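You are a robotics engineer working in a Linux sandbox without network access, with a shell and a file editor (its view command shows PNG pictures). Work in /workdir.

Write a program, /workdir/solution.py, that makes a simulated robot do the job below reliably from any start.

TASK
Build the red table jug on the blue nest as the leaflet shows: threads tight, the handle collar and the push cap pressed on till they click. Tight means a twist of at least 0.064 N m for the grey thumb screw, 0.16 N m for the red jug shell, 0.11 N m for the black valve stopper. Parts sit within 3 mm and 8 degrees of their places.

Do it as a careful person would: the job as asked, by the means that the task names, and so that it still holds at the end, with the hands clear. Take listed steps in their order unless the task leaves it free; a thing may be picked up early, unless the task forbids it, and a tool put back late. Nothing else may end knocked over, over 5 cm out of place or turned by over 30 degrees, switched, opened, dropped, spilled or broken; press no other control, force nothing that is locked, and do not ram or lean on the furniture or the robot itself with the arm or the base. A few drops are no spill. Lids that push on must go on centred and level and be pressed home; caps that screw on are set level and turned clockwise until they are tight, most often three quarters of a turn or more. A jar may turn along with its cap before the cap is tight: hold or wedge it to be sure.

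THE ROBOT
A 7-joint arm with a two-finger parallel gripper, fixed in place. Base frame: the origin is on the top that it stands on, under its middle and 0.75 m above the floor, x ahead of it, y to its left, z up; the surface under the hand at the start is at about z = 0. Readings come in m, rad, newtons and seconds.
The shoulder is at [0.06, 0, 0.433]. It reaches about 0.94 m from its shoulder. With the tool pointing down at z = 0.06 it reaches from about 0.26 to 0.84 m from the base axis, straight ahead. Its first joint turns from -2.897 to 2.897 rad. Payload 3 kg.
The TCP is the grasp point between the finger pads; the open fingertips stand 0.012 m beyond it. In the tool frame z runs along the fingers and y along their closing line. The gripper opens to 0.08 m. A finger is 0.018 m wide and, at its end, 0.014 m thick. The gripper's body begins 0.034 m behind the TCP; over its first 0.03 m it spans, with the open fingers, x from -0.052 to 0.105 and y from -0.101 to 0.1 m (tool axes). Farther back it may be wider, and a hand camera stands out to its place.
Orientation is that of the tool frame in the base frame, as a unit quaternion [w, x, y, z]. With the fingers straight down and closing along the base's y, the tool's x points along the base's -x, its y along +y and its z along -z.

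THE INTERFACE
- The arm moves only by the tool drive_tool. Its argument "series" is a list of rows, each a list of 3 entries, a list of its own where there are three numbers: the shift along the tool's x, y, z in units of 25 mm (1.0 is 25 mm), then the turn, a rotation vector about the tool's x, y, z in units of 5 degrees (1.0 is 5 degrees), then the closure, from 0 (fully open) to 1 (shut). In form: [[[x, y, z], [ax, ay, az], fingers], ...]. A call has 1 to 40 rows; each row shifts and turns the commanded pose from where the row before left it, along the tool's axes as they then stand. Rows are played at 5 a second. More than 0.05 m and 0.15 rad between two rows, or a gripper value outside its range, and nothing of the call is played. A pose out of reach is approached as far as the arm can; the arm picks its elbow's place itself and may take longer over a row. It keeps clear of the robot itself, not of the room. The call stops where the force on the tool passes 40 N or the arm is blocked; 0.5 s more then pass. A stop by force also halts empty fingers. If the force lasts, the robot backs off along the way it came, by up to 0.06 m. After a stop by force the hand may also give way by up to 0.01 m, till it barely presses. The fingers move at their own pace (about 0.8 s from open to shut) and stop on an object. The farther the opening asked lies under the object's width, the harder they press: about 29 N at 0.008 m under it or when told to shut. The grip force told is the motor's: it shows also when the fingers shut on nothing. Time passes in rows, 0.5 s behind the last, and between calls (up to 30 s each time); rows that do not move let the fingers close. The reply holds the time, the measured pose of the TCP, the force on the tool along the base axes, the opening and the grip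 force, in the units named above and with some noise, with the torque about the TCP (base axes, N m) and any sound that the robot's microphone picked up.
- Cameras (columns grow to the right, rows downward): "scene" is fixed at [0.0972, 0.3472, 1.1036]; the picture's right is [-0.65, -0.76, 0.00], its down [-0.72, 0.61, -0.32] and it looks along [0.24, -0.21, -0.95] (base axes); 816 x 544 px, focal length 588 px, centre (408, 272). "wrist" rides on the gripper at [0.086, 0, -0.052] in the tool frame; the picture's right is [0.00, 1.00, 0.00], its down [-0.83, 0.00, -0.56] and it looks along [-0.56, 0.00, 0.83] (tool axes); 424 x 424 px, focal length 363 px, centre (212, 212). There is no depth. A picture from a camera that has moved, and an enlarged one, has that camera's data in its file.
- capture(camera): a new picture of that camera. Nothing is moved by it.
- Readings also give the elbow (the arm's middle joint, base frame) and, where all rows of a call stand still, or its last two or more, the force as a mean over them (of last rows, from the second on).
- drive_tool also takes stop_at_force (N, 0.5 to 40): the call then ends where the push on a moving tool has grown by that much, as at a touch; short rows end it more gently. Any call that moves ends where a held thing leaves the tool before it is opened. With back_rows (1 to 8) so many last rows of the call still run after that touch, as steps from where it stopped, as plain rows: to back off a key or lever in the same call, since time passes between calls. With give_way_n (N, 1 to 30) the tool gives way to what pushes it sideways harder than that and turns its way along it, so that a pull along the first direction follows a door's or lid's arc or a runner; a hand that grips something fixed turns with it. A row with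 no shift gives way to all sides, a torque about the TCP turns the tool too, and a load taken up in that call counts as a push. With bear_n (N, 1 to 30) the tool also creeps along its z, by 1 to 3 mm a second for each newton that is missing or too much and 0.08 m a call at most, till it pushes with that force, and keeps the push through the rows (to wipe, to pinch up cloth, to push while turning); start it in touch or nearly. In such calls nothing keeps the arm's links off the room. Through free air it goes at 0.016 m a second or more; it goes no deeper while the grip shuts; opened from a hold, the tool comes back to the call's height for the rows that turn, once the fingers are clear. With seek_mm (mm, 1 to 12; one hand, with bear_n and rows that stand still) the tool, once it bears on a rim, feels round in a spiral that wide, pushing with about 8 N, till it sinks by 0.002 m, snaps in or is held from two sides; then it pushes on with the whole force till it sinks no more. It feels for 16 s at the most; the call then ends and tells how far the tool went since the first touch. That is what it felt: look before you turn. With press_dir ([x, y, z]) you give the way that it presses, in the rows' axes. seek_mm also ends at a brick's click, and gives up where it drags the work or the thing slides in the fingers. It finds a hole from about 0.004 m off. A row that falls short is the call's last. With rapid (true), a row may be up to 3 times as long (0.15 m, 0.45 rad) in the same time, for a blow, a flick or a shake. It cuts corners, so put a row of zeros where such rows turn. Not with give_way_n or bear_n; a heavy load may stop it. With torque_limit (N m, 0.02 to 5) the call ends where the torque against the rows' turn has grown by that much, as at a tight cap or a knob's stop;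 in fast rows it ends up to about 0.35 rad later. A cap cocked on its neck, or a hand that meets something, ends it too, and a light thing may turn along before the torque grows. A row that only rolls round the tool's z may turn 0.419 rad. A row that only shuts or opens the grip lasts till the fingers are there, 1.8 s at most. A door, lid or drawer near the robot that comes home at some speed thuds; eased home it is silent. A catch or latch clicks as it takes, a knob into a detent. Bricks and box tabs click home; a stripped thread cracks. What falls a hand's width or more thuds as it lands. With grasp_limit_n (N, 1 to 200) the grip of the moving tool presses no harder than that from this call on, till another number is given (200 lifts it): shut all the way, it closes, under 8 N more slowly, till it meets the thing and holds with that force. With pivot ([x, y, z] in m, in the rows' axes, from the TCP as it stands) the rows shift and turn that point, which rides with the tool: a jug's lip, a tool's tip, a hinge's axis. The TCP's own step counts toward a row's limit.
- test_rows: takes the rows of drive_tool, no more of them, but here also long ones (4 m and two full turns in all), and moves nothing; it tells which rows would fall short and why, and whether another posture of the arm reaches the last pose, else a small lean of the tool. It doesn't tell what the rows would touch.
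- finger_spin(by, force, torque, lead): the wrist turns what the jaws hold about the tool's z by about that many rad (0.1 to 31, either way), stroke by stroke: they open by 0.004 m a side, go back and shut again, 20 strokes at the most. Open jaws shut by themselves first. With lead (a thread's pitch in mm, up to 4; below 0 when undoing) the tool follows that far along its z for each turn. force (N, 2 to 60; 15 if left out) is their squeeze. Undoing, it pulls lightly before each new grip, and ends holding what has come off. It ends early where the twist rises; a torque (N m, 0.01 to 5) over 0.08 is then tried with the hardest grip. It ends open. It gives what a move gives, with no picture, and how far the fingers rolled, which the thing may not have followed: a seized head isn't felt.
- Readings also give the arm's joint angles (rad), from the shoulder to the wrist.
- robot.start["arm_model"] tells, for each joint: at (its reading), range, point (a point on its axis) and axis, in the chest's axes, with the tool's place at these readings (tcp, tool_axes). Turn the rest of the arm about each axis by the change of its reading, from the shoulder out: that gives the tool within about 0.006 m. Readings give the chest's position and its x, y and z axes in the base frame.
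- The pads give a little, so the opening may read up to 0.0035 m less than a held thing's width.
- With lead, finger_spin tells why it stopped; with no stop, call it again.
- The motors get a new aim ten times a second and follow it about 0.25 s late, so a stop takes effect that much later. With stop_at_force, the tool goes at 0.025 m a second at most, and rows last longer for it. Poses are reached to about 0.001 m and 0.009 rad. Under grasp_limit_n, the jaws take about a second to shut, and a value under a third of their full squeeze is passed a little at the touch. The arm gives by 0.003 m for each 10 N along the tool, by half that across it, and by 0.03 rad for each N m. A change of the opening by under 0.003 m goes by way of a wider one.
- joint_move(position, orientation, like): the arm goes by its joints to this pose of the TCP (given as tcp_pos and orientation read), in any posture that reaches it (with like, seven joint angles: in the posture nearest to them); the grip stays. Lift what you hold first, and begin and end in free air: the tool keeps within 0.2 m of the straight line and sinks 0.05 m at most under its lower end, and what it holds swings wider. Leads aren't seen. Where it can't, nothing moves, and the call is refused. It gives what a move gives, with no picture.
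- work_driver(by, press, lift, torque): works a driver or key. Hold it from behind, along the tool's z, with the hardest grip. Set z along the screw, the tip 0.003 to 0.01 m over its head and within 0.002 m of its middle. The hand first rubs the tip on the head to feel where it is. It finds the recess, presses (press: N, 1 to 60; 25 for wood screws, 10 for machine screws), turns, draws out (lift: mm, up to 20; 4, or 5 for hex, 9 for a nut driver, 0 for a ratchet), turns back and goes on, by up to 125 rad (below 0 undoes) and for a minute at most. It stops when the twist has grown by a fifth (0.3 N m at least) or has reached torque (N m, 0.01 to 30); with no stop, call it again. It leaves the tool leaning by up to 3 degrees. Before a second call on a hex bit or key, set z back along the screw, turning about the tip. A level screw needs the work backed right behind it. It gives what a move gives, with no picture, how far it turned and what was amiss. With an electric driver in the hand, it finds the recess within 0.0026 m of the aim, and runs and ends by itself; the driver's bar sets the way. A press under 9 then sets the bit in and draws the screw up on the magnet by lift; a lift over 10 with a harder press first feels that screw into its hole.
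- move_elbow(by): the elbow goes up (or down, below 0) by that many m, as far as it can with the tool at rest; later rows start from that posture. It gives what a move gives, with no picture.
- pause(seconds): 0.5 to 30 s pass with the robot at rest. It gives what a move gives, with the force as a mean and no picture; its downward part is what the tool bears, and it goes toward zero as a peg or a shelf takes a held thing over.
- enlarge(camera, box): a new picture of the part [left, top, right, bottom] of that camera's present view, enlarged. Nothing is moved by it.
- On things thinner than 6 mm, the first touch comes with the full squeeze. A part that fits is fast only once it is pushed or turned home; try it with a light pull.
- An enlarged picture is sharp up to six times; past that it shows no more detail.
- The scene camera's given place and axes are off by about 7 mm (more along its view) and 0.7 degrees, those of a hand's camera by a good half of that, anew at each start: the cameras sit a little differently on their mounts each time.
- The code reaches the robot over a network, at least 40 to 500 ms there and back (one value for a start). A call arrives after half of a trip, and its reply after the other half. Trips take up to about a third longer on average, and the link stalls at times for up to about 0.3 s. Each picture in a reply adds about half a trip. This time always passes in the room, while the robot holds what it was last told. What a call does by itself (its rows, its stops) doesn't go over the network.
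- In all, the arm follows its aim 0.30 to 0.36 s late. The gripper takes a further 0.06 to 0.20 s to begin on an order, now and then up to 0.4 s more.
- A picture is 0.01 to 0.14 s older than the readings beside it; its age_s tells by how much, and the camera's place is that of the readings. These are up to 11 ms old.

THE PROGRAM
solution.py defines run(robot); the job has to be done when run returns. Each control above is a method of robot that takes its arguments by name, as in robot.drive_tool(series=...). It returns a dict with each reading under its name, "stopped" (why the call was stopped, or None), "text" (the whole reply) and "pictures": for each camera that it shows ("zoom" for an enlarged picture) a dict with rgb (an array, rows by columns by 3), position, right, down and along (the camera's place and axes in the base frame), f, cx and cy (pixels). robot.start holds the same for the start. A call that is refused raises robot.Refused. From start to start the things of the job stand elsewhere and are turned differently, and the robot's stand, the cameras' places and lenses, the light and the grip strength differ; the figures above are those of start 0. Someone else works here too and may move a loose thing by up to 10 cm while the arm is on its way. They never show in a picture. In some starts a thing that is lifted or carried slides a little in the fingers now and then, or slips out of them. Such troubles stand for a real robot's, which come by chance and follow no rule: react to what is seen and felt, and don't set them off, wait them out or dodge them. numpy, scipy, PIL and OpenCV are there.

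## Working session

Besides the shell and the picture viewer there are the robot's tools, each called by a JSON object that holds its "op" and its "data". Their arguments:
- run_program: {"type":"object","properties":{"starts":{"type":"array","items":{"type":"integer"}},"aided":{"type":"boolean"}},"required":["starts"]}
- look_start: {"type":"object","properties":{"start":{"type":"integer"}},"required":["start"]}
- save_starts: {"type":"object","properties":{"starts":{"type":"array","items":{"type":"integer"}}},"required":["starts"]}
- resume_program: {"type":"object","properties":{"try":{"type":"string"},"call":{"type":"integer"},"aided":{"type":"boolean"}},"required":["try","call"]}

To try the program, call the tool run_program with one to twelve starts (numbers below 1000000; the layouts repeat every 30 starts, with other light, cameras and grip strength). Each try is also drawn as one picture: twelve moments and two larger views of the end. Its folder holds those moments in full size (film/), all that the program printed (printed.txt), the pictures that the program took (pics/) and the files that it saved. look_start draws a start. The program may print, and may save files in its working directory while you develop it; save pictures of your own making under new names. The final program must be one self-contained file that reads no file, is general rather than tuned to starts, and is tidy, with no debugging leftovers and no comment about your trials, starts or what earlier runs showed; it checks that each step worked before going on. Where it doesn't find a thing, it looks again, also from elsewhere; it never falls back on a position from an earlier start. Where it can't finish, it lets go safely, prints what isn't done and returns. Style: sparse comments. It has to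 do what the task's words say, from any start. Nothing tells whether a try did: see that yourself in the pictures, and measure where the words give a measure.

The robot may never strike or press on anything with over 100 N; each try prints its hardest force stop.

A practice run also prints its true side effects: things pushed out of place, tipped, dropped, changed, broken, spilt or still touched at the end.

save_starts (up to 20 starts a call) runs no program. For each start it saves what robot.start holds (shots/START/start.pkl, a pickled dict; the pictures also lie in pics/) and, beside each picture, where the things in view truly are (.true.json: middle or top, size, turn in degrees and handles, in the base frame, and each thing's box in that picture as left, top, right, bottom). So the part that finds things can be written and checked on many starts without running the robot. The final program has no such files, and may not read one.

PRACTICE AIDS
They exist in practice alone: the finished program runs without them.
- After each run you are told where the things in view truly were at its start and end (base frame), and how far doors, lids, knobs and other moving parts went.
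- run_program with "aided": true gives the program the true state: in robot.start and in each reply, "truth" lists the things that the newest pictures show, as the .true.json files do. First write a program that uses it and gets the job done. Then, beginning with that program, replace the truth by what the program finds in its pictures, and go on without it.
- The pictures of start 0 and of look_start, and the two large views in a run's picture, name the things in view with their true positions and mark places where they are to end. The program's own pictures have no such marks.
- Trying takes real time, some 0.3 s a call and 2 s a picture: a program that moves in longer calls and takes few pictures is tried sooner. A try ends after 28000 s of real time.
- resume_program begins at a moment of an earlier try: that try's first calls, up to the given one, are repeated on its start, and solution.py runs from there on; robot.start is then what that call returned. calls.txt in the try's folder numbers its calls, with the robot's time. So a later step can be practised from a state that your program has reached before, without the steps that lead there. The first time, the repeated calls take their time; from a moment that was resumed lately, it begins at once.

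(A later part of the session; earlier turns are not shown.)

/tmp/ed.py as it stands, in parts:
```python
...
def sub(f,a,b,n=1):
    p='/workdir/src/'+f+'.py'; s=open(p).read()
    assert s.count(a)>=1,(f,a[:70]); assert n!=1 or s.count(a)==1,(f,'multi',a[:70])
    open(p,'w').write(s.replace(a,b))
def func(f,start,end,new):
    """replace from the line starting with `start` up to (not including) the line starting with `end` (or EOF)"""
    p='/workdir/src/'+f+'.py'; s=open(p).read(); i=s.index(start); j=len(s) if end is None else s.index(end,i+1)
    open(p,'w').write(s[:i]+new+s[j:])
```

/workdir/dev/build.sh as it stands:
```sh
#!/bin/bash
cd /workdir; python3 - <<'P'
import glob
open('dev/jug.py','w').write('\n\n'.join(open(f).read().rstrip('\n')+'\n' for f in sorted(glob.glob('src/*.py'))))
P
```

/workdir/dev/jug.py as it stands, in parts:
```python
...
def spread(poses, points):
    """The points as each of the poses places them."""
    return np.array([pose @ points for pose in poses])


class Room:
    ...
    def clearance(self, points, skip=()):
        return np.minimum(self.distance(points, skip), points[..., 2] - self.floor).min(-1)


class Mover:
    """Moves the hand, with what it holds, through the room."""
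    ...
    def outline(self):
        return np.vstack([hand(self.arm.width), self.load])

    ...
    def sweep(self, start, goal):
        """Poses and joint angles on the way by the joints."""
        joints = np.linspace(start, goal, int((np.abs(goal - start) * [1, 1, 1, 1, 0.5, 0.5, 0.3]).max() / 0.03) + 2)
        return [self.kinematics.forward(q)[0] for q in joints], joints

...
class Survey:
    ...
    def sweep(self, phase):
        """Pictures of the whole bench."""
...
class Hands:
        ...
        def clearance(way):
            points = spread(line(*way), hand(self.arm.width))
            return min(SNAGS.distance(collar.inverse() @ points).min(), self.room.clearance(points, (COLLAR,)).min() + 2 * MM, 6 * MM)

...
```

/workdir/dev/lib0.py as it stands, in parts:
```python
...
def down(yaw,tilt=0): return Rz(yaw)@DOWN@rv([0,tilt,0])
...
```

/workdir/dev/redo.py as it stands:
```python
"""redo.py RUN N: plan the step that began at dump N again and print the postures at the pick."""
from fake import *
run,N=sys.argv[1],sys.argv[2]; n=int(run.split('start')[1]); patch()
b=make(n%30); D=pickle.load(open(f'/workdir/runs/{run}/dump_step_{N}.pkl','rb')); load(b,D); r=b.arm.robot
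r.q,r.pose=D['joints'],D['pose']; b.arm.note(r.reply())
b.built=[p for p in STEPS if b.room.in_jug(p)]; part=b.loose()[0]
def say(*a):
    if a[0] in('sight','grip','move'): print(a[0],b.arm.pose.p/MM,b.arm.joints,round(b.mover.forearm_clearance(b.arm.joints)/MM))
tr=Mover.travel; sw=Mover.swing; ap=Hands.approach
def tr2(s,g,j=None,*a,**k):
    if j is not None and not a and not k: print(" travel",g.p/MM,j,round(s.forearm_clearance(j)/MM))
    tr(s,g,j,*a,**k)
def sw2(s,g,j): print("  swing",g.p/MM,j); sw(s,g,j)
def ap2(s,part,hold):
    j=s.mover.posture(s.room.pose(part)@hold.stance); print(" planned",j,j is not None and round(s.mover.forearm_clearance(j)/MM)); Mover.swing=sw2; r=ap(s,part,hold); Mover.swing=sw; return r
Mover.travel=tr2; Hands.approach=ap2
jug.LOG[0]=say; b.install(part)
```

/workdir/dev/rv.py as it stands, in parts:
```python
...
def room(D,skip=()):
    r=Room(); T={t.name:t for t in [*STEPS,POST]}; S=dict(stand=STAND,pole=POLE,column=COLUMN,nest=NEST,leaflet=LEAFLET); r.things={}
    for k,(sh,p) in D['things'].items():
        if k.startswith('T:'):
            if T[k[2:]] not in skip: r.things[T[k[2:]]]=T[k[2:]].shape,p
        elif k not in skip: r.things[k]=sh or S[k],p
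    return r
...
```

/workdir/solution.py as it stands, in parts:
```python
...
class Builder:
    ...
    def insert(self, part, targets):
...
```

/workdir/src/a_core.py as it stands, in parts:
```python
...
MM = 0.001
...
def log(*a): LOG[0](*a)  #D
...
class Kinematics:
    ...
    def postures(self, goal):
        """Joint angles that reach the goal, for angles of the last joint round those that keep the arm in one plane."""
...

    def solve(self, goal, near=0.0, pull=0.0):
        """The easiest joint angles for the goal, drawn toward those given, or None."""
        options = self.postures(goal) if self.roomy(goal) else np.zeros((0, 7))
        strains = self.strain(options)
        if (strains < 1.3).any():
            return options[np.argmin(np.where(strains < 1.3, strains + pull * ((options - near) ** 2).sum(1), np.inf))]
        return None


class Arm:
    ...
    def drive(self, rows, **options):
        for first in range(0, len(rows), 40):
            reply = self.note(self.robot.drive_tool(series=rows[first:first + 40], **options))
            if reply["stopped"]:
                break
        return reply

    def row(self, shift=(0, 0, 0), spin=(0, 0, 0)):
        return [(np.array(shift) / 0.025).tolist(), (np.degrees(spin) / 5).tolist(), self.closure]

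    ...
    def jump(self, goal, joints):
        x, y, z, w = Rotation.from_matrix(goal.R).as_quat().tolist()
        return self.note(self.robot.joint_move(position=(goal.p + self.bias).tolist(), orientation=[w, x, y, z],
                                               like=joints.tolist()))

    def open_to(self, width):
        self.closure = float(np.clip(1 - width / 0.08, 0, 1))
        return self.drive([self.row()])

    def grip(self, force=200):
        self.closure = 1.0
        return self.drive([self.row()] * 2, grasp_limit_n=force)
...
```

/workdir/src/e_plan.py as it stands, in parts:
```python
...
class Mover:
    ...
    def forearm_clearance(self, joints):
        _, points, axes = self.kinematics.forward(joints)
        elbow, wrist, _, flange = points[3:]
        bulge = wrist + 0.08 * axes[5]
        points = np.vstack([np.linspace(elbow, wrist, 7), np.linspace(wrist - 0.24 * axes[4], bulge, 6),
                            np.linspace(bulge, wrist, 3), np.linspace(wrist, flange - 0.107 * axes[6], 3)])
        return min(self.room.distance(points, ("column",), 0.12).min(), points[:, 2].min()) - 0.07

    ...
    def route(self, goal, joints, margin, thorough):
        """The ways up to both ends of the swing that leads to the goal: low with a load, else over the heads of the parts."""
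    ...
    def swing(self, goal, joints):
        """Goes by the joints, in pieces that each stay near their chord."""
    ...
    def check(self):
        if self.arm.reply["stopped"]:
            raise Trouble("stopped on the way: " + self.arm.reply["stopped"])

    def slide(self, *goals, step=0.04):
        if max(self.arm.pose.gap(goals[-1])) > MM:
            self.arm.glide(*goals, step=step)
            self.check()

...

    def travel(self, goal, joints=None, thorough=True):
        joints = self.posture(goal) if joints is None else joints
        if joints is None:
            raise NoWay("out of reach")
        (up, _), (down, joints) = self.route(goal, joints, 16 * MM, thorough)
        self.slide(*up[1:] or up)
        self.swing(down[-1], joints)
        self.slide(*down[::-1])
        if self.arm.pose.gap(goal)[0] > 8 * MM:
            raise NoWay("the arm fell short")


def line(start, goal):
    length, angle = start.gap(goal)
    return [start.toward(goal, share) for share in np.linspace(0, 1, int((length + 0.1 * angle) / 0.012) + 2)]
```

```bash
cd /workdir/dev; timeout 250 python3 redo.py 040_start238 873 2>&1 | head -30; timeout 250 python3 redo.py 040_start239 780 2>&1 | head -30; sed -n 1,140p fake.py
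```

```text
move [362.74  83.65 337.4 ] [ 0.26 -0.59 -0.03  2.89  0.09  0.89 -2.07] 50
 planned [-0.4   0.72  0.14  2.74 -0.3  -0.19 -2.  ] 1
 travel [360.98 -21.63  65.92] [-0.55  0.53  0.25  2.81 -0.33 -0.05 -2.  ] 44
  swing [360.98 -21.63 210.92] [-0.45 -0.07  0.33  2.79  0.25  0.78 -2.32]
sight [360.98 -21.63  65.92] [-0.51  0.52  0.35  2.82  0.24 -0.06 -2.44] 27
sight [358.68 -16.67  38.46] [-0.48  0.64  0.32  2.78  0.23 -0.13 -2.44] 2
grip [356.87 -12.78  16.88] [-0.45  0.73  0.3   2.74  0.22 -0.19 -2.44] -17
 travel [336.66 117.94 250.58] [ 0.38 -0.29  0.03  2.9   0.    0.73 -3.17] 50
move [434.1  226.25 290.5 ] [ 0.52 -0.1   0.04  2.62 -0.15  0.59 -1.9 ] 50
 planned [-0.88  0.92  0.28  2.3  -0.54 -0.26 -0.62] 31
 travel [ 503.91 -180.74   63.6 ] [-1.    0.78  0.36  2.42 -0.58 -0.21 -0.62] 50
  swing [ 411.29 -143.03  298.6 ] [-0.3  -0.34 -0.11  2.89  0.68  0.41 -1.45]
sight [ 503.91 -180.74   63.6 ] [-1.1   0.87  0.76  2.28  1.28 -0.23 -2.35] -23
sight [ 513.62 -176.2    37.73] [-1.11  1.    0.78  2.22  1.22 -0.3  -2.35] -39
grip [ 521.25 -172.64   17.4 ] [-1.1   1.08  0.78  2.17  1.18 -0.34 -2.35] -52
 travel [449.87 221.03 251.1 ] [ 0.36  0.18  0.09  2.32  0.22  1.   -2.75] 50
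"""Kinematic harness: the real planning code on a fake arm with perfect sight."""
import sys,pickle,glob,time,os; sys.path.insert(0,'/workdir/dev')
import numpy as np, jug
from jug import *
np.set_printoptions(precision=2,suppress=True,linewidth=200)
from spy import fmt
LAY=pickle.load(open('/workdir/dev/layouts.pkl','rb')); BY={p.name.split()[-1]:p for p in STEPS}
BENCH={}
class Robot:
    class Refused(Exception): pass
    def __init__(s,n):
        s.start=pickle.load(open(f'/workdir/shots/{n}/start.pkl','rb')); s.K=Kinematics(s.start); s.q=np.array(s.start['joint angles']); s.pose=s.K.forward(s.q)[0]; s.w=.08; s.notes=[]; s.b=None; s.calls=0
    def reply(s):
        s.calls+=1; x,y,z,w=Rotation.from_matrix(s.pose.R).as_quat()
        return {'tcp_pos':s.pose.p,'orientation':[w,x,y,z],'joint angles':s.q,'grip_width':s.w,'wrist_force':[0,0,0],'torque':[0,0,0],'stopped':None}
    def drive_tool(s,series,**k):
        for sh,ro,c in series:
            s.pose=s.pose@Pose(np.array(sh)*.025,turn(np.radians(np.array(ro)*5))); s.w=.08*(1-c) if c<1 else s.grip
            if any(sh) or any(ro):
                o=s.K.postures(s.pose); o=o[((o>s.K.low)&(o<s.K.high)).all(1)]
                if not len(o) or np.abs(o-s.q).max(1).min()>.6: s.notes.append(f'unreachable {fmt(s.pose.p/MM)}'); continue
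                s.q=o[np.argmin(((o-s.q)**2).sum(1)+.03*np.minimum(s.K.strain(o),3))]
        return s.reply()
    def joint_move(s,position,orientation,like):
        w,x,y,z=orientation; s.pose=Pose(position,Rotation.from_quat([x,y,z,w]).as_matrix()); s.q=np.array(like); return s.reply()
    def pause(s,seconds): return s.reply()
def dump(n):
    f=[f for f in sorted(glob.glob('/workdir/runs/*/dump_room*')) if int(f.split('start')[1].split('/')[0])%30==n%30]
    return pickle.load(open(f[-1],'rb')) if f else None
def load(b,D):
    T={t.name:t for t in [*STEPS,POST]}; S=dict(stand=STAND,pole=POLE,column=COLUMN,nest=NEST,leaflet=LEAFLET); b.room.things={}
    for k,(sh,p) in D['things'].items():
        if k.startswith('T:'): b.room.things[T[k[2:]]]=T[k[2:]].shape,p
        else: b.room.things[k]=sh or S[k],p
    b.survey.nest,b.survey.low,b.survey.high=D['nest'],D['low'],D['high']
def make(n):
    r=Robot(n); b=Builder(r); r.b=b; D=dump(n)
    if D:
        load(b,D)
        for k,p in BY.items():
            if p not in b.room.things: b.room.things[p]=p.shape,Pose(np.array(LAY[n][k]['centre'])*[1,1,0]) if k!='collar' else b.room.pose(POST)@Pose([-.004,-.0015,.0814],yawed(np.pi))
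        return b
    D=dump(0); load(b,D); L=LAY[n]; V=[View(r.start['pictures'][c]) for c in('scene','wrist')]
    yaw=np.radians(round(L['leaflet']['yaw']/45)*45) if 'leaflet' in L else np.radians(BENCH.get(n,-135)); nest=Pose(spot_nest(V)[0],yawed(yaw)); move=nest@D['nest'].inverse(); T=b.room.things
    for k in('nest','walls','clutter',POST): T[k]=T[k][0],move@T[k][1]
    T.pop('tall',None); b.survey.nest=nest; T['camera']=T['camera'][0],V[0].camera
    T['leaflet']=(LEAFLET,move@T['leaflet'][1]) if 'leaflet' not in L else (LEAFLET,Pose(np.array(L['leaflet']['centre'])*[1,1,0],yawed(np.radians(L['leaflet']['yaw'])))@Pose([0,-.096,0]))
    for k,p in BY.items():
        if k!='collar': T[p]=p.shape,Pose(np.array(L[k]['centre'])*[1,1,0],yawed(np.radians(L[k]['yaw'])))
    T[COLLAR]=COLLAR.shape,T[POST][1]@Pose([-.004,-.0015,.0814],yawed(np.pi))
    return b
def patch():
    Eyes.shoot=lambda s,*a:__import__("types").SimpleNamespace(camera=Pose()); jug.refit=lambda v,sh,pose,*a,**k:(pose,.6); jug.as_seen=lambda *a:None; jug.squared=lambda v,p,a:p
    pick=Hands.pick
    def pick2(s,part,hold): s.arm.robot.grip=hold.width; pick(s,part,hold)
    Hands.pick=pick2
    def lower(s,height,step=0,force=0):
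        p=s.part; c=s.carried; on=np.linalg.norm((c.p-s.room.pose('nest').p)[:2])<.01
        rest=p.seat+PROUD.get(p,0)*(p not in CLICKS) if on else c.p[2]-(c@p.shape.surface[0])[:,2].min()
        s.arm.glide(s.arm.pose.raised(max(height,rest)-c.p[2])); return True
    Hands.lower=lower
    def bear(s,force,rows=None,**k):
        if rows: s.arm.drive(rows); return {'stopped':'x'}
        if s.part in CLICKS: s.arm.sounds.append('snap')
    Hands.bear=bear; Hands.tighten=lambda *a:(True,False)
    screw=Hands.screw
    def screw2(s,part,stroke): s.arm.robot.grip=part.width; screw(s,part,stroke)
    Hands.screw=screw2
    class S:
        def __init__(s,*a): pass
        def match(s,p,*a): return Find(.5,p)
        def climb(s,f,*a): return f
    jug.Search=S; jug.confirm=lambda v,part,f,*a:Find(2,f.pose)
    ins=Builder.inspect
    def inspect(s,part):
        p=s.room.pose(part); ins(s,part); s.room.put(part,p)
    Builder.inspect=inspect
    def relocate(s,part,near): raise Lost('relocate '+part.name)
    Survey.relocate=relocate
def go(n,verbose=False):
    b=make(n); ev=[]; t0=time.process_time()
    def say(*a):
        if verbose and a[0] not in('held','grip','sight','touch','inspect','DUMP','stroke','foot'): print(*map(fmt,a),flush=True)
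        if a[0]=='move' and (a[2]!='insert' or max(a[4],a[5])>.3): ev.append(f"{a[1].split()[-1]}:{a[2][:4]}{a[4]:.1f}/{a[5]:.1f}")
        if a[0]=='wriggle': ev.append(f'wr{a[1]}/{a[2]}')
        if a[0]=='arc' and (a[1]<3 or a[2]>.1): ev.append(f'arc{a[1]:.1f}/{a[2]:.1f}')
        if a[0].startswith('TROUBLE'): ev.append('!'+str(a[-1]))
        if len(ev)>20 or time.process_time()-t0>300: raise Lost('too much')
    jug.LOG[0]=say; end='ok'
    try:
        b.mover.rise(.34); b.room.floor=.28; n0=b.survey.nest.p+.012*UP
        c=[len(b.eyes.orbit(n0,.46,np.linspace(-1.8,3.4,7),skip=('nest',))),len(b.survey.sweep(0))]; b.room.floor=.15
        c+=[len(b.eyes.orbit(n0,.25,np.array((-1.2,.9,3.0)),skip=('nest',))),len(b.survey.close_views(COLLAR,b.room.pose(COLLAR)))]; b.room.floor=0; ev.append(str(c).replace(' ','')+f'{time.process_time()-t0:.0f}s'); part=FOOT
        for part in STEPS: b.install(part); b.built.append(part)
        b.mover.rise(.36)
    except Trouble as e: end=f'FAIL {part.name}: {e}'
    print(n,'D' if dump(n) else '',f'r{np.linalg.norm(b.survey.nest.p):.2f} {time.process_time()-t0:.0f}s',end,' '.join(ev)[:330],b.arm.robot.notes[:2] or'',flush=True); return b
if __name__=='__main__':
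    patch()
    for n in sys.argv[1:]: go(int(n),len(sys.argv)==2)
```

```bash
cd /workdir; ls runs/040_start239 | head -30; tail -n 45 runs/040_start239/calls.txt | cut -c1-200 | head -24; cat dev/spy.py | head -70
```

```text
calls.txt
dump_room_88.pkl
dump_step_131.pkl
dump_step_223.pkl
dump_step_264.pkl
dump_step_298.pkl
dump_step_329.pkl
dump_step_458.pkl
dump_step_495.pkl
dump_step_530.pkl
dump_step_612.pkl
dump_step_747.pkl
dump_step_780.pkl
dump_step_88.pkl
film
film.png
log.pkl
log.txt
pics
printed.txt
solution.py
775 1163.4 s joint_move
776 1164.5 s drive_tool
777 1164.7 s enlarge
778 1168.1 s joint_move
779 1169.2 s drive_tool
780 1169.4 s enlarge
781 1171.2 s drive_tool
782 1172.4 s drive_tool
783 1174.8 s joint_move
784 1177.3 s drive_tool
785 1177.5 s enlarge
786 1179.5 s drive_tool
787 1179.8 s enlarge
788 1181.5 s drive_tool
789 1182.6 s drive_tool
790 1183.7 s drive_tool
791 1184.8 s drive_tool
792 1186.6 s drive_tool
793 1186.8 s capture
794 1188.2 s drive_tool
795 1188.4 s capture
796 1191.9 s drive_tool
797 1195.1 s joint_move
798 1197.2 s drive_tool
import sys,pickle,time,traceback,os,resource
sys.path.insert(0,'/workdir/dev')
import numpy as np
np.set_printoptions(precision=2,suppress=True,linewidth=200)
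def fmt(x):
    if isinstance(x,(float,np.floating)): return f'{x:.2f}'
    if isinstance(x,(list,tuple)): return '['+' '.join(fmt(y) for y in x)+']'
    return str(x)
class Spy:
    """Logs calls, stops and (when aided) the truth about the part in hand; the program itself never sees any of it."""
    def __init__(s,robot,jug):
        s.r=robot; s.log=[]; s.t0=time.time(); s.last=robot.start; s.n=0; s.f=open('log.txt','w',buffering=1); s.b=None; s.jug=jug; s.events=[]; s.limit=3200; s.nd=0; s.most=9
        jug.LOG[0]=s.say
    def dump(s,tag,*extra):
        if tag=='route':
            if s.b.moving is None or 'aim' in [f.name for f in traceback.extract_stack()]: return
            s.nd+=1
            if s.nd>6: return
        b=s.b; T={(k if isinstance(k,str) else 'T:'+k.name):(v[0] if k in('walls','clutter','tall','camera') else None,v[1]) for k,v in b.room.things.items()}
        pickle.dump(dict(things=T,floor=b.room.floor,pose=b.arm.pose,joints=b.arm.joints,width=b.arm.width,load=b.mover.load,nest=b.survey.nest,low=b.survey.low,high=b.survey.high,extra=extra,tint=b.eyes.tint),open(f'dump_{tag}_{s.n}.pkl','wb'))
    def say(s,*a):
        if a[0]=='DUMP': return s.dump(*a[1:])
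        line=' '.join(fmt(x) for x in a); s.f.write(f"{s.last['time']:.0f} #{s.n} {line}\n")
        if a[0] in('TROUBLE','TROUBLE again','SLID','REFUSED') or (a[0]=='HEARD' and a[1]!='snap'): s.events.append(f"{s.last['time']:.0f}:{line.replace('TROUBLE ','')[:48]}")
    def __getattr__(s,n):
        v=getattr(s.r,n)
        if n in('capture','enlarge'):
            def f(**k):
                r=v(**k); s.n+=1; T=r.pop('truth',None); p=s.b and s.b.moving
                s.log.append(dict(n=s.n,cam=k['camera'],kind=n,truth=T,time=s.last['time'],width=s.last['grip_width'],tcp=s.last['tcp_pos'],quat=s.last['orientation'],part=p and p.name,cor=s.b and (s.b.eyes.correction.p,s.b.eyes.correction.R)))
                for t in T or ():
                    if p and t['name'].endswith(p.name): s.say('   true',np.array(t['centre'])*1000,t['yaw'],t['tilt'],np.array(t['foot_top_z'])*1000,'tcp',np.array(s.last['tcp_pos'])*1000)
                return r
            return f
        if n in('drive_tool','joint_move','pause'):
            def f(**k):
                try: s.last=v(**k)
                except s.r.Refused as e: s.n+=1; s.say('REFUSED',n,e,s.last['joint angles'],k if n=='joint_move' else ''); raise
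                s.n+=1; r=s.last; r.pop('truth',None)
                if r['time']>s.limit or sum('SLID' not in e and 'HEARD' not in e for e in s.events)>s.most: raise RuntimeError('dev limit')
                if r['stopped']: s.say('   stop',r['stopped'][:110],r['wrist_force'])
                if r.get('heard'): s.say('HEARD',r['heard'])
                for key in r:
                    if 'short' in key or 'fell' in key: s.say('   ',key,r[key])
                if 'short' in r['text']: s.say('   short',[l for l in r['text'].split('\n') if 'short' in l][0][:200])
                return r
            return f
        return v
def go(robot,jug,body=None):
    s=Spy(robot,jug); init=jug.Builder.__init__
    def hook(self,r): init(self,r); s.b=self
    jug.Builder.__init__=hook
    try: (body or jug.run)(s)
    except Exception: s.say(traceback.format_exc()); print(traceback.format_exc()[-500:])
    finally:
        pickle.dump(s.log,open('log.pkl','wb'))
        print(f"sim {s.last['time']:.0f} real {time.time()-s.t0:.0f} cpu {time.process_time():.0f} mem {resource.getrusage(0).ru_maxrss//1000}",s.events[:6])
```

```bash
cd /workdir; cp -r src /tmp/src_040; cp solution.py dev/tidy_040.py; cat > /tmp/e1.py <<'EOF'
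import sys; sys.path.insert(0,'/workdir/dev')
from ed import *
sub('e_plan.py','''        (up, _), (down, joints) = self.route(goal, joints, 16 * MM, thorough)
        self.slide(*up[1:] or up)
        self.swing(down[-1], joints)
        self.slide(*down[::-1])
''','''        (up, _), (down, over) = self.route(goal, joints, 16 * MM, thorough)
        self.slide(*up[1:] or up)
        self.swing(down[-1], over)
        self.descend(down[::-1], joints)
''')
sub('e_plan.py','''    def travel(self, goal, joints=None, thorough=True):
''','''    def descend(self, way, joints):
        """Follows the way. If the arm by itself would end with its forearm nearer to things than at these joint angles, it is led to them."""
        poses = [pose for leg in zip(way, way[1:]) for pose in line(*leg)[1:]]
        own, led = self.arm.joints, [self.arm.joints]
        for pose, near in zip(poses, np.linspace(own, joints, len(poses) + 1)[1:]):
            own = self.kinematics.nearest(pose, own)
            led.append(self.kinematics.nearest(pose, near))
        if self.forearm_clearance(own) < self.forearm_clearance(led[-1]) - 5 * MM and np.abs(np.diff(led, axis=0)).max() < 0.25:
            log('LED', np.abs(np.diff(led, axis=0)).max())  #D
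            for pose, angles in list(zip(poses, led[1:]))[::-2][::-1]:
                self.arm.jump(pose, angles)
                self.check()
            way = way[-1:]
        self.slide(*way)
        if min(map(self.forearm_clearance, (own, self.arm.joints))) < 0.045: log('forearm', *[(q, self.forearm_clearance(q) / MM) for q in (joints, own, self.arm.joints)])  #D

    def travel(self, goal, joints=None, thorough=True):
''')
sub('a_core.py','''    def solve(self, goal, near=0.0, pull=0.0):
''','''    def nearest(self, goal, near):
        """The joint angles for the goal that differ least from those given, which stand in if there are none."""
        options = self.postures(goal)
        options = options[((options > self.low) & (options < self.high)).all(1)]
        return options[np.argmin(((options - near) ** 2).sum(1))] if len(options) else near

    def solve(self, goal, near=0.0, pull=0.0):
''')
sub('a_core.py','''        self.closure = float(np.clip(1 - width / 0.08, 0, 1))
        return self.drive([self.row()])
''','''        self.closure = float(np.clip(1 - width / 0.08, 0, 1))
        for _ in range(3):
            if not self.drive([self.row()])["stopped"]:
                break
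''')
EOF
cat dev/ed.py; python3 /tmp/e1.py; grep -n "open_to" src/*.py | grep -v "^src/a_core"; bash dev/build.sh; cd dev;  timeout 250 python3 redo.py 040_start238 873 2>&1 | head -30; timeout 250 python3 redo.py 040_start239 780 2>&1 | head -30
```

```text
import sys
def sub(f,a,b,n=1):
    p='/workdir/src/'+f+'.py'; s=open(p).read()
    assert s.count(a)>=1,(f,a[:70]); assert n!=1 or s.count(a)==1,(f,'multi',a[:70])
    open(p,'w').write(s.replace(a,b))
def func(f,start,end,new):
    """replace from the line starting with `start` up to (not including) the line starting with `end` (or EOF)"""
    p='/workdir/src/'+f+'.py'; s=open(p).read(); i=s.index(start); j=len(s) if end is None else s.index(end,i+1)
    open(p,'w').write(s[:i]+new+s[j:])
src/j_hands.py:41:        arm.open_to(hold.opening)
src/j_hands.py:160:        arm.open_to(self.hold.opening if part is COLLAR else self.hold.width + 7 * MM)
src/j_hands.py:177:            arm.open_to(min(arm.width + 10 * MM, 0.08))
src/j_hands.py:186:        arm.open_to(max(part.width - 25 * MM, 0))
src/j_hands.py:215:        arm.open_to(opening)
src/j_hands.py:237:            arm.open_to(opening)
move [362.74  83.65 337.4 ] [ 0.26 -0.59 -0.03  2.89  0.09  0.89 -2.07] 50
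 planned [-0.4   0.72  0.14  2.74 -0.3  -0.19 -2.  ] 1
 travel [360.98 -21.63  65.92] [-0.55  0.53  0.25  2.81 -0.33 -0.05 -2.  ] 44
  swing [360.98 -21.63 210.92] [-0.45 -0.07  0.33  2.79  0.25  0.78 -2.32]
sight [360.98 -21.63  65.92] [-0.51  0.52  0.35  2.82  0.24 -0.06 -2.44] 27
sight [358.68 -16.67  38.46] [-0.48  0.64  0.32  2.78  0.23 -0.13 -2.44] 2
grip [356.87 -12.78  16.88] [-0.45  0.73  0.3   2.74  0.22 -0.19 -2.44] -17
 travel [336.66 117.94 250.58] [ 0.38 -0.29  0.03  2.9   0.    0.73 -3.17] 50
move [434.1  226.25 290.5 ] [ 0.52 -0.1   0.04  2.62 -0.15  0.59 -1.9 ] 50
 planned [-0.88  0.92  0.28  2.3  -0.54 -0.26 -0.62] 31
 travel [ 503.91 -180.74   63.6 ] [-1.    0.78  0.36  2.42 -0.58 -0.21 -0.62] 50
  swing [ 411.29 -143.03  298.6 ] [-0.3  -0.34 -0.11  2.89  0.68  0.41 -1.45]
sight [ 503.91 -180.74   63.6 ] [-1.1   0.87  0.76  2.28  1.28 -0.23 -2.35] -23
sight [ 513.62 -176.2    37.73] [-1.11  1.    0.78  2.22  1.22 -0.3  -2.35] -39
grip [ 521.25 -172.64   17.4 ] [-1.1   1.08  0.78  2.17  1.18 -0.34 -2.35] -52
 travel [449.87 221.03 251.1 ] [ 0.36  0.18  0.09  2.32  0.22  1.   -2.75] 50Traceback (most recent call last):
  File "/tmp/e1.py", line 3, in <module>
    sub('e_plan.py','''        (up, _), (down, joints) = self.route(goal, joints, 16 * MM, thorough)
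    ~~~^^^^^^^^^^^^^^^^^^^^^^^^^^^^^^^^^^^^^^^^^^^^^^^^^^^^^^^^^^^^^^^^^^^^^^^^^^^^^^^^^^^^^^^^^^^^^
            self.slide(*up[1:] or up)
            ^^^^^^^^^^^^^^^^^^^^^^^^^
    ...<5 lines>...
            self.descend(down[::-1], joints)
            ^^^^^^^^^^^^^^^^^^^^^^^^^^^^^^^^
    ''')
    ^^^^
  File "/workdir/dev/ed.py", line 3, in sub
    p='/workdir/src/'+f+'.py'; s=open(p).read()
                                 ~~~~^^^
FileNotFoundError: [Errno 2] No such file or directory: '/workdir/src/e_plan.py.py'
```

```bash
cd /workdir; grep -n "stop .*40\|stop the force\|passed 40\|tight" runs/040_start222/log.txt | cut -c1-260 | head; grep -n "tight" -A8 runs/040_start222/log.txt | cut -c1-220 | head -24
```

```text
37:172 #108    stop stopped in row 9: the force on the tool changed by as much as was asked; the commanded pose now lies on the ro [1.40 1.10 -1.00]
66:342 #227 tight 12.58 [0.   0.02 0.1  0.11 0.12 0.11 0.11 0.13 0.13 0.09 0.11 0.08 0.12 0.33] 0.01
67:343 #228    stop stopped in row 1: the force on the tool passed its limit at 40 N (the readings are from after the stop); the c [0.00 0.80 -0.30]
116:492 #343    stop stopped in row 18: the force on the tool changed by as much as was asked; the commanded pose now lies on the r [-0.40 0.00 -0.40]
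165:743 #521 tight 9.38 [0.   0.1  0.14 0.15 0.15 0.16 0.15 0.13 0.18 0.19 0.2  0.18 0.19 0.2  0.21 0.19 0.21 0.23 0.26] 0.01
183:791 #558    stop stopped in row 15: the force on the tool changed by as much as was asked; the commanded pose now lies on the r [1.00 -0.40 0.60]
201:837 #592    stop stopped in row 36: the force on the tool changed by as much as was asked; the commanded pose now lies on the r [-0.40 -0.70 1.80]
242:958 #679    stop stopped in row 4: the force on the tool changed by as much as was asked; the commanded pose now lies on the ro [-0.10 0.60 -0.40]
271:1140 #817 tight 6.19 [0.   0.11 0.06 0.11 0.08 0.11 0.13 0.1  0.12 0.11 0.13 0.14 0.12 0.1  0.13 0.16 0.13 0.16 0.15 0.16] 0.00
287:1184 #853    stop stopped in row 26: the force on the tool changed by as much as was asked; the commanded pose now lies on the r [0.50 -0.30 0.40]
66:342 #227 tight 12.58 [0.   0.02 0.1  0.11 0.12 0.11 0.11 0.13 0.13 0.09 0.11 0.08 0.12 0.33] 0.01
67-343 #228    stop stopped in row 1: the force on the tool passed its limit at 40 N (the readings are from after the stop); the c [0.00 0.80 -0.30]
68-347 #232    true [336. 187.  38.] -115.00 0 [25. 50.] tcp [343.4 185.  120.9]
69-351 #235    true [336. 187.  38.] -115.00 0 [25. 50.] tcp [335.9 196.7 121.5]
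70-351 #235 inspect thumb screw [336.84 187.27  25.92] top [336.79 187.34  51.22] 0.18 -135.00 [0.74]
71-351 #235 ===== cushion
72-351 #235 move cushion insert slant 0.00 0.00 spot [ 0.  0. 12.] 6.00 0.00
73-359 #240    true [497. 551.  10.] 5.00 0 [ 0. 19.] tcp [496.9 552.7  66.1]
74-359 #240 sight cushion [-0.4  -0.39  0.  ] [497.41 550.3    0.  ] 0.77 0.00
--
165:743 #521 tight 9.38 [0.   0.1  0.14 0.15 0.15 0.16 0.15 0.13 0.18 0.19 0.2  0.18 0.19 0.2  0.21 0.19 0.21 0.23 0.26] 0.01
166-748 #526    true [336. 187. 100.] -158.00 0 [ 28. 171.] tcp [354.9 182.6 295. ]
167-752 #529    true [336. 187. 100.] -158.00 0 [ 28. 171.] tcp [340.3 194.6 242. ]
168-752 #529 inspect jug shell [336.61 187.02  28.22] top [336.91 187.7  170.82] 0.30 -135.11 [0.67]
169-752 #529 ===== trim ring
170-752 #529 move trim ring insert slant 0.00 0.00 spot [0.  0.  6.6] 6.00 0.00
171-760 #533    true [219. 297.   5.] 4.00 0 [0. 9.] tcp [217.9 296.3  66.1]
172-760 #533 sight trim ring [ 0.49 -0.04  0.  ] [220.62 296.44   0.  ] 0.56 0.00
173-762 #535    true [219. 297.   5.] 4.00 0 [0. 9.] tcp [220.2 296.6  36.8]
--
271:1140 #817 tight 6.19 [0.   0.11 0.06 0.11 0.08 0.11 0.13 0.1  0.12 0.11 0.13 0.14 0.12 0.1  0.13 0.16 0.13 0.16 0.15 0.16] 0.00
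272-1145 #822    true [336. 187. 196.] -123.00 0 [182. 210.] tcp [334.4 196.4 282.2]
273-1149 #825    true [336. 187. 196.] -123.00 0 [182. 210.] tcp [344.9 187.5 282.7]
274-1149 #825 inspect valve stopper [336.67 187.56 182.55] top [336.74 187.51 211.15] 0.18 -135.25 [0.69]
```

```bash
cd /workdir; sed -i "s/'e_plan.py'/'e_plan'/; s/'a_core.py'/'a_core'/" /tmp/e1.py; python3 /tmp/e1.py; bash dev/build.sh; cd dev;  timeout 250 python3 redo.py 040_start238 873 2>&1 | head -30; timeout 250 python3 redo.py 040_start239 780 2>&1 | head -30; cat ../src/d_parts.py
```

```text
move [362.74  83.65 337.4 ] [ 0.26 -0.59 -0.03  2.89  0.09  0.89 -2.07] 50
 planned [-0.4   0.72  0.14  2.74 -0.3  -0.19 -2.  ] 1
 travel [360.98 -21.63  65.92] [-0.55  0.53  0.25  2.81 -0.33 -0.05 -2.  ] 44
  swing [360.98 -21.63 210.92] [-0.45 -0.07  0.33  2.79  0.25  0.78 -2.32]
sight [360.98 -21.63  65.92] [-0.51  0.52  0.35  2.82  0.24 -0.06 -2.44] 27
sight [358.68 -16.67  38.46] [-0.48  0.64  0.32  2.78  0.23 -0.13 -2.44] 2
grip [356.87 -12.78  16.88] [-0.45  0.73  0.3   2.74  0.22 -0.19 -2.44] -17
 travel [336.66 117.94 250.58] [ 0.38 -0.29  0.03  2.9   0.    0.73 -3.17] 50
move [434.1  226.25 290.5 ] [ 0.52 -0.1   0.04  2.62 -0.15  0.59 -1.9 ] 50
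 planned [-0.88  0.92  0.28  2.3  -0.54 -0.26 -0.62] 31
 travel [ 503.91 -180.74   63.6 ] [-1.    0.78  0.36  2.42 -0.58 -0.21 -0.62] 50
  swing [ 411.29 -143.03  298.6 ] [-0.3  -0.34 -0.11  2.89  0.68  0.41 -1.45]
sight [ 503.91 -180.74   63.6 ] [-1.1   0.87  0.76  2.28  1.28 -0.23 -2.35] -23
sight [ 513.62 -176.2    37.73] [-1.11  1.    0.78  2.22  1.22 -0.3  -2.35] -39
grip [ 521.25 -172.64   17.4 ] [-1.1   1.08  0.78  2.17  1.18 -0.34 -2.35] -52
 travel [449.87 221.03 251.1 ] [ 0.36  0.18  0.09  2.32  0.22  1.   -2.75] 50
# ---------------------------------------------------------------- the jug and the bench (mm)

class Thing:
    """mark: the height of a section that shows its colour from all sides."""

    def __init__(self, name, colour, mark, *solids):
        self.name, self.colour, self.mark, self.shape = name, colour, mark * MM, Shape(*solids)


class Part(Thing):
    """seat: the height of its foot in the jug. entry: how far it slides in.
    band: the height and width at which it is pinched, and how far that spot lies beyond the TCP."""

    def __init__(self, name, colour, seat, entry, band, *solids):
        super().__init__(name, colour, band[0], *solids)
        self.seat, self.entry = seat * MM, entry * MM
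        self.spot, self.width, self.depth = np.array(band) * MM
        self.pinches = [(Pose(UP * self.spot), self.width, self.depth, 0.0)]
        self.top = solids[0].top


FOOT = Part("jug foot", "black", 12, 6, (18, 31, 6),
            Lathe((0, 0), (42.5, 0), (44.3, 2.1), (45.5, 10.5), (45.9, 16.6), (43.2, 17.5), (43.2, 24.9), (42, 26.6), (39.9, 26.6),
                  (39.9, 6.7), (38, 4.7), (15.8, 4.7), (15.8, 22.2), (10.7, 22.2), (10.7, 11.3), (0, 11.3), plain=(5, 11, 14)),
            Block((-17.1, -17.1, 0), (17.1, 17.1, 10.3)))
SCREW = Part("thumb screw", "grey", 25.3, 11, (17, 31, 8),
             Lathe((0, 0), (9.1, 0), (9.1, 9.4), (16.1, 9.4), (15.8, 19.2), (15.1, 20.5), (5, 20.5), (5, 23.8), (4, 25.3), (0, 25.3),
                   plain=(4,)))
CUSHION = Part("cushion", "brown", 45.5, 5, (12, 57, 5),
               Lathe((5.4, 0.8), (27.3, 0), (28.6, 1.6), (28.6, 19.1), (26.1, 19.1), (26.1, 7), (5.4, 7), plain=(5,)))
LINER = Part("glass liner", "steel", 51.8, 14, (104, 37, 3),
             Lathe((0, 0), (25, 0), (27.3, 10.5), (34.8, 33.3), (35.1, 50), (34.6, 70), (28.5, 83.2), (18.6, 92), (18.5, 112.2),
                   (14.5, 112.2), (14.5, 80), (0, 80), plain=(10,)))
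GASKET = Part("neck gasket", "white", 156.2, 8.5, (6, 44, 8.5),
              Lathe((18.7, 1), (22.1, 0), (22.1, 10), (21, 11.2), (14.4, 11.2), (14.4, 8.2), (18.7, 8.2)))
SHELL = Part("jug shell", "red", 28, 138, (134, 51, 3),
             Lathe((44.5, 0), (46.4, 0.6), (48.7, 24), (48.6, 50.5), (45.5, 80.7), (40, 103.8), (31.1, 121.6), (25.6, 121.6),
                   (25.6, 142.6), (14.5, 142.6), (14.5, 138), (23, 138), (23, 119), (38, 100), (44.5, 50), plain=(10,)))
RING = Part("trim ring", "yellow", 149.3, 21, (4.5, 59, 9), Lathe((26.3, 0), (29.5, 0), (29.5, 9.2), (26.3, 9.2)))
STRAINER = Part("tea strainer", "steel", 135.2, 36, (41, 36.4, 8),
                Lathe((0, 0), (12.8, 0), (13.1, 35.8), (18, 35.8), (18.1, 45.5), (16.9, 45.5), (16.9, 37.5), (12.5, 37.5),
                      (12.2, 2.2), (0, 2.2)))
HANDLE = Rod((-28, 0, 22.7, 5.7), (-45, 0, 29.5, 5.7), (-67, 0, 19, 5.7), (-76, 0, -6.4, 5.7), (-76, 0, -42, 5.7),
             (-71, 0, -68.5, 5.7))
SPOUT = (Rod((29, 7, 30, 5.5), (49.4, 2.5, 34.8, 1.7)), Rod((29, -7, 30, 5.5), (49.4, -2.5, 34.8, 1.7)),
         Rod((29, 0, 26.5, 5.5), (47, 0, 32.5, 1.7)))
COLLAR = Part("handle collar", "black", 158, 22, (23, 59, 3),
              Lathe((27, 0), (29.5, 0), (29.5, 34.8), (18.8, 34.8), (18.8, 14.6), (27, 14.6), plain=(5,)), HANDLE, *SPOUT)
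SNAGS = Shape(HANDLE, *SPOUT)
STOPPER = Part("valve stopper", "black", 182.4, 10, (18, 48.4, 7),
               Lathe((4.6, 0), (16.8, 0.4), (16.8, 11.3), (24.4, 11.3), (24.1, 22.5), (10, 22.8), (9.7, 28.6), (7.7, 28.6),
                     (7.4, 22.4), (4.6, 22.4)))
PIN = Part("valve pin", "yellow", 187.3, 24, (26.5, 14, 8),
           Lathe((0, 0), (3, 0), (3.9, 1.3), (3.9, 18.5), (7, 18.5), (7, 29.6), (6.1, 30.6), (0, 30.6)))
CAP = Part("push cap", "red", 205.7, 12, (11, 28.8, 6),
           Lathe((0, 0), (13.2, 0), (14.5, 0.8), (14.5, 15.1), (13.1, 17.2), (0, 17.8), plain=(3,)))

# Each part in the leaflet's order, with the part that it is centred on.
STEPS = {FOOT: None, SCREW: FOOT, CUSHION: SCREW, LINER: CUSHION, GASKET: LINER, SHELL: FOOT, RING: SHELL,
         STRAINER: SHELL, COLLAR: SHELL, STOPPER: COLLAR, PIN: STOPPER, CAP: PIN}
# How far above its seat a part rests before it is screwed down or clicked on.
PROUD = {SCREW: 3.8 * MM, SHELL: 4.7 * MM, STOPPER: 2.8 * MM, COLLAR: 2 * MM, CAP: 5 * MM}
# How far a part is left to drop, as the fingertips can't follow it all the way.
DROPS = {PIN: 2.4 * MM}
# The twist asked for, the twist aimed at (N m), the pitch and the thread's length in radians.
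THREADS = {SCREW: (0.064, 0.13, 1.5 * MM, 12.4), SHELL: (0.16, 0.25, 3 * MM, 9.2), STOPPER: (0.11, 0.16, 2.5 * MM, 5.8)}
CLICKS = (COLLAR, CAP)
# Parts that go into an opening; the others go over something.
PLUGS = (SCREW, LINER, STRAINER, STOPPER, PIN)
# Parts that slide on the mat without tipping over.
SQUAT = (CUSHION, GASKET, RING, STOPPER, CAP)

RING.pinches += [(Pose(UP * height * MM), RING.width, RING.depth, 0.2) for height in (5.6, 6.6)]
COLLAR.pinches += [(Pose(UP * height * MM), COLLAR.width, 0, 0.1) for height in (5, 9, 12)]
COLLAR.pinches += [(Pose((a + b) / 2, turn([0, np.arctan2(*(a - b)[::2]), 0])), 11.4 * MM, 3 * MM, 0.9)
                   for a, b in zip(HANDLE.knots[1:], HANDLE.knots[2:])]
# Rough holds for a toppled part: from any side, the closing fingers swing it into line.
PIN.pinches += [(Pose(UP * PIN.top / 2, turn([0, -tilt, 0])), 32 * MM, 8.5 * MM, 1.0) for tilt in (1.41, 1.57)]
STRAINER.pinches += [(Pose(UP * STRAINER.top / 2, turn([0, -1.43, 0])), 54 * MM, 5 * MM, 1.0)]

BOLTS = np.array([(x, y, 16.1) for x in (-53, 53) for y in (-53, 53)]) * MM
NEST = Shape(Block((-65, -65, 0), (65, 65, 11.8), 2), Block((-11, -11, 0), (11, 11, 17.8)),
             Marks(*[circle(4.85 * MM, z, 18, (x, y)) for x, y, z in BOLTS]))
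POST = Thing("post", "white", 8, Lathe((0, 0), (25, 0), (25, 96), (0, 96)), Block((-42, -42, 0), (42, 42, 8)))
LEAFLET = Shape(Wedge(*[(x, y, z) for x in (-213, 213) for y, z in ((-4, 0), (148, 270), (196, 270), (196, 0))]))
# The leaflet's front edge, its sides and the frame printed along them.
SHEET = Shape(Marks(segment(*np.array([(-210, 0, 0), (210, 0, 0)]) * MM),
                    *[segment(*np.array([(x, 0, 0), (x, 152, 263)]) * MM) for x in (-212, -201, 201, 212)]))
STAND = Shape(Block((-190, -130, 0), (145, 220, 100)))
POLE = Shape(Rod((-150, 170, 0, 35), (-150, 170, 1500, 35)))
COLUMN = Shape(Rod((50, 0, 100, 100), (60, 0, 430, 90)))
```

```bash
cd /workdir/dev; cat > /tmp/r2.py <<'EOF'
import sys; sys.path.insert(0,'/workdir/dev')
from fake import *
d=Mover.descend
def d2(self,way,joints):
    poses = [pose for leg in zip(way, way[1:]) for pose in line(*leg)[1:]]
    own=self.arm.joints
    if way[-1].p[2]<.1:
      for pose, near in zip(poses, np.linspace(own, joints, len(poses) + 1)[1:]):
        q=self.kinematics.nearest(pose, near); print('   ',pose.p/MM,q,round(self.forearm_clearance(q)/MM))
    d(self,way,joints)
Mover.descend=d2
exec(open('/workdir/dev/redo.py').read())
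EOF
python3 /tmp/r2.py 040_start238 873 | head -20;python3 /tmp/r2.py 040_start239 780 | head -32
```

```text
move [362.74  83.65 337.4 ] [ 0.26 -0.59 -0.03  2.89  0.09  0.89 -2.07] 50
 planned [-0.4   0.72  0.14  2.74 -0.3  -0.19 -2.  ] 1
 travel [360.98 -21.63  65.92] [-0.55  0.53  0.25  2.81 -0.33 -0.05 -2.  ] 44
  swing [360.98 -21.63 210.92] [-0.45 -0.07  0.33  2.79  0.25  0.78 -2.32]
    [360.98 -21.63 201.26] [-0.44 -0.04  0.32  2.8   0.25  0.73 -2.33] 50
    [360.98 -21.63 191.59] [-0.12 -0.01  0.    2.81  0.25  0.68 -2.33] 50
    [360.98 -21.63 181.92] [-0.57  0.02  0.45  2.82  0.26  0.62 -2.34] 50
    [360.98 -21.63 172.26] [-0.52  0.05  0.4   2.83  0.26  0.57 -2.35] 50
    [360.98 -21.63 162.59] [-0.51  0.09  0.38  2.83  0.26  0.51 -2.35] 50
    [360.98 -21.63 152.92] [-0.5   0.12  0.38  2.84  0.26  0.45 -2.36] 50
    [360.98 -21.63 143.26] [-0.56  0.17  0.43  2.84  0.24  0.39 -2.35] 50
    [360.98 -21.63 133.59] [-0.63  0.21  0.48  2.85  0.17  0.33 -2.31] 50
    [360.98 -21.63 123.92] [-0.68  0.26  0.5   2.85  0.09  0.27 -2.27] 50
    [360.98 -21.63 114.26] [-0.7   0.31  0.49  2.85 -0.01  0.21 -2.21] 50
    [360.98 -21.63 104.59] [-0.7   0.36  0.46  2.85 -0.1   0.16 -2.15] 50
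    [360.98 -21.63  94.92] [-0.67  0.4   0.41  2.84 -0.17  0.11 -2.11] 50
    [360.98 -21.63  85.26] [-0.64  0.45  0.36  2.83 -0.25  0.05 -2.05] 50
    [360.98 -21.63  75.59] [-0.6   0.49  0.3   2.82 -0.3   0.   -2.02] 50
    [360.98 -21.63  65.92] [-0.55  0.53  0.25  2.81 -0.33 -0.05 -2.  ] 44
sight [360.98 -21.63  65.92] [-0.51  0.52  0.35  2.82  0.24 -0.06 -2.44] 27
move [434.1  226.25 290.5 ] [ 0.52 -0.1   0.04  2.62 -0.15  0.59 -1.9 ] 50
 planned [-0.88  0.92  0.28  2.3  -0.54 -0.26 -0.62] 31
 travel [ 503.91 -180.74   63.6 ] [-1.    0.78  0.36  2.42 -0.58 -0.21 -0.62] 50
  swing [ 411.29 -143.03  298.6 ] [-0.3  -0.34 -0.11  2.89  0.68  0.41 -1.45]
    [ 415.5  -144.74  287.91] [-0.29 -0.29 -0.1   2.87  0.75  0.38 -1.51] 50
    [ 419.71 -146.46  277.23] [-0.3  -0.24 -0.08  2.85  0.83  0.36 -1.58] 50
    [ 423.92 -148.17  266.55] [-0.32 -0.18 -0.04  2.83  0.91  0.35 -1.65] 50
    [ 428.13 -149.88  255.87] [-0.43 -0.13  0.08  2.8   1.01  0.34 -1.73] 50
    [ 432.34 -151.6   245.19] [ 0.11 -0.09 -0.46  2.79  1.    0.28 -1.74] 50
    [ 436.55 -153.31  234.5 ] [ 0.25 -0.04 -0.59  2.75  1.1   0.28 -1.82] 50
    [ 440.76 -155.03  223.82] [ 0.48  0.03 -0.81  2.72  1.21  0.31 -1.92] 50
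    [ 444.97 -156.74  213.14] [-0.97  0.08  0.64  2.7   1.19  0.24 -1.92] 50
    [ 449.18 -158.46  202.46] [-0.13  0.12 -0.19  2.66  1.33  0.3  -2.03] 50
    [ 453.39 -160.17  191.78] [-1.62  0.39  1.08  2.78  0.05 -0.03 -1.1 ] 50
    [ 457.6  -161.88  181.1 ] [-1.53  0.42  0.97  2.75 -0.03 -0.05 -1.04] 50
    [ 461.81 -163.6   170.41] [-1.45  0.45  0.87  2.73 -0.1  -0.08 -1.  ] 50
    [ 466.02 -165.31  159.73] [-1.38  0.48  0.79  2.7  -0.17 -0.1  -0.95] 50
    [ 470.23 -167.03  149.05] [-1.32  0.51  0.72  2.68 -0.23 -0.11 -0.91] 50
    [ 474.44 -168.74  138.37] [-1.26  0.55  0.65  2.65 -0.28 -0.13 -0.87] 50
    [ 478.65 -170.45  127.69] [-1.21  0.58  0.59  2.62 -0.33 -0.15 -0.83] 50
    [ 482.86 -172.17  117.  ] [-1.16  0.61  0.54  2.59 -0.37 -0.16 -0.8 ] 50
    [ 487.07 -173.88  106.32] [-1.13  0.65  0.5   2.56 -0.4  -0.17 -0.77] 50
    [ 491.28 -175.6    95.64] [-1.09  0.68  0.46  2.53 -0.44 -0.19 -0.74] 50
    [ 495.49 -177.31   84.96] [-1.06  0.72  0.42  2.49 -0.48 -0.2  -0.71] 50
    [ 499.7  -179.02   74.28] [-1.03  0.75  0.39  2.46 -0.53 -0.2  -0.67] 50
    [ 503.91 -180.74   63.6 ] [-1.    0.78  0.36  2.42 -0.58 -0.21 -0.62] 50
sight [ 503.91 -180.74   63.6 ] [-1.1   0.87  0.76  2.28  1.28 -0.23 -2.35] -23
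sight [ 513.62 -176.2    37.73] [-1.11  1.    0.78  2.22  1.22 -0.3  -2.35] -39
grip [ 521.25 -172.64   17.4 ] [-1.1   1.08  0.78  2.17  1.18 -0.34 -2.35] -52
 travel [449.87 221.03 251.1 ] [ 0.36  0.18  0.09  2.32  0.22  1.   -2.75] 50
```

```bash
cd /workdir; cat > /tmp/e2.py <<'EOF'
import sys; sys.path.insert(0,'/workdir/dev')
from ed import *
func('e_plan','    def descend(self','    def travel(self','''    def descend(self, way, joints):
        """Follows the way. If the arm by itself would end with its forearm nearer to things than at these joint angles,
        it makes for them by its joints, as far along the way as there is room."""
        poses, own = [pose for leg in zip(way, way[1:]) for pose in line(*leg)[1:]], self.arm.joints
        for pose in poses:
            own = self.kinematics.nearest(pose, own)
        if self.forearm_clearance(own) < self.forearm_clearance(joints) - 5 * MM:
            for i in reversed(range(len(poses))):
                joints = self.kinematics.nearest(poses[i], joints)
                swept, angles = self.sweep(self.arm.joints, joints)
                if self.room.clearance(spread(swept, self.outline())).min() > 10 * MM and min(map(self.forearm_clearance, angles[::3])) > 0:
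                    log('LED', len(poses) - 1 - i, 'of', len(poses))  #D
                    self.swing(poses[i], joints)
                    way = poses[i:]
                    break
        self.slide(*way)
        if min(map(self.forearm_clearance, (own, self.arm.joints))) < 0.045: log('forearm', *[(q, self.forearm_clearance(q) / MM) for q in (joints, own, self.arm.joints)])  #D

''')
EOF
python3 /tmp/e2.py; bash dev/build.sh; cd dev; sed -i "s/in('sight','grip','move'): print(a\[0\],/in('sight','grip','move','LED'): print(a[:4] if a[0]=='LED' else a[0],/" redo.py; timeout 250 python3 redo.py 040_start238 873 2>&1 | head -30; timeout 250 python3 redo.py 040_start239 780 2>&1 | head -30
```

```text
move [362.74  83.65 337.4 ] [ 0.26 -0.59 -0.03  2.89  0.09  0.89 -2.07] 50
 planned [-0.4   0.72  0.14  2.74 -0.3  -0.19 -2.  ] 1
 travel [360.98 -21.63  65.92] [-0.55  0.53  0.25  2.81 -0.33 -0.05 -2.  ] 44
  swing [360.98 -21.63 210.92] [-0.45 -0.07  0.33  2.79  0.25  0.78 -2.32]
('LED', 0, 'of', 15) [360.98 -21.63 210.92] [-0.45 -0.07  0.33  2.79  0.25  0.78 -2.32] 50
  swing [360.98 -21.63  65.92] [-0.55  0.53  0.25  2.81 -0.33 -0.05 -2.  ]
sight [360.98 -21.63  65.92] [-0.55  0.53  0.25  2.81 -0.33 -0.05 -2.  ] 44
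sight [358.68 -16.67  38.46] [-0.45  0.64  0.17  2.77 -0.32 -0.13 -2.  ] 19
grip [356.87 -12.78  16.88] [-0.4   0.72  0.14  2.74 -0.3  -0.19 -2.  ] 1
 travel [336.66 117.94 250.58] [ 0.4  -0.29  0.    2.9  -0.02  0.73 -3.16] 50
move [434.1  226.25 290.5 ] [ 0.52 -0.1   0.04  2.62 -0.15  0.59 -1.9 ] 50
 planned [-0.88  0.92  0.28  2.3  -0.54 -0.26 -0.62] 31
 travel [ 503.91 -180.74   63.6 ] [-1.    0.78  0.36  2.42 -0.58 -0.21 -0.62] 50
  swing [ 411.29 -143.03  298.6 ] [-0.3  -0.34 -0.11  2.89  0.68  0.41 -1.45]
('LED', 2, 'of', 22) [ 411.29 -143.03  298.6 ] [-0.3  -0.34 -0.11  2.89  0.68  0.41 -1.45] 50
  swing [ 495.49 -177.31   84.96] [-1.05  0.72  0.4   2.48 -0.59 -0.2  -0.61]
sight [ 503.91 -180.74   63.6 ] [-1.    0.78  0.36  2.42 -0.58 -0.21 -0.62] 50
sight [ 513.62 -176.2    37.73] [-0.93  0.86  0.31  2.36 -0.56 -0.25 -0.62] 50
grip [ 521.25 -172.64   17.4 ] [-0.88  0.92  0.28  2.3  -0.54 -0.26 -0.62] 31
 travel [449.14 225.14 251.1 ] [ 0.47  0.2   0.04  2.27  0.02  1.06 -3.08] 50
```

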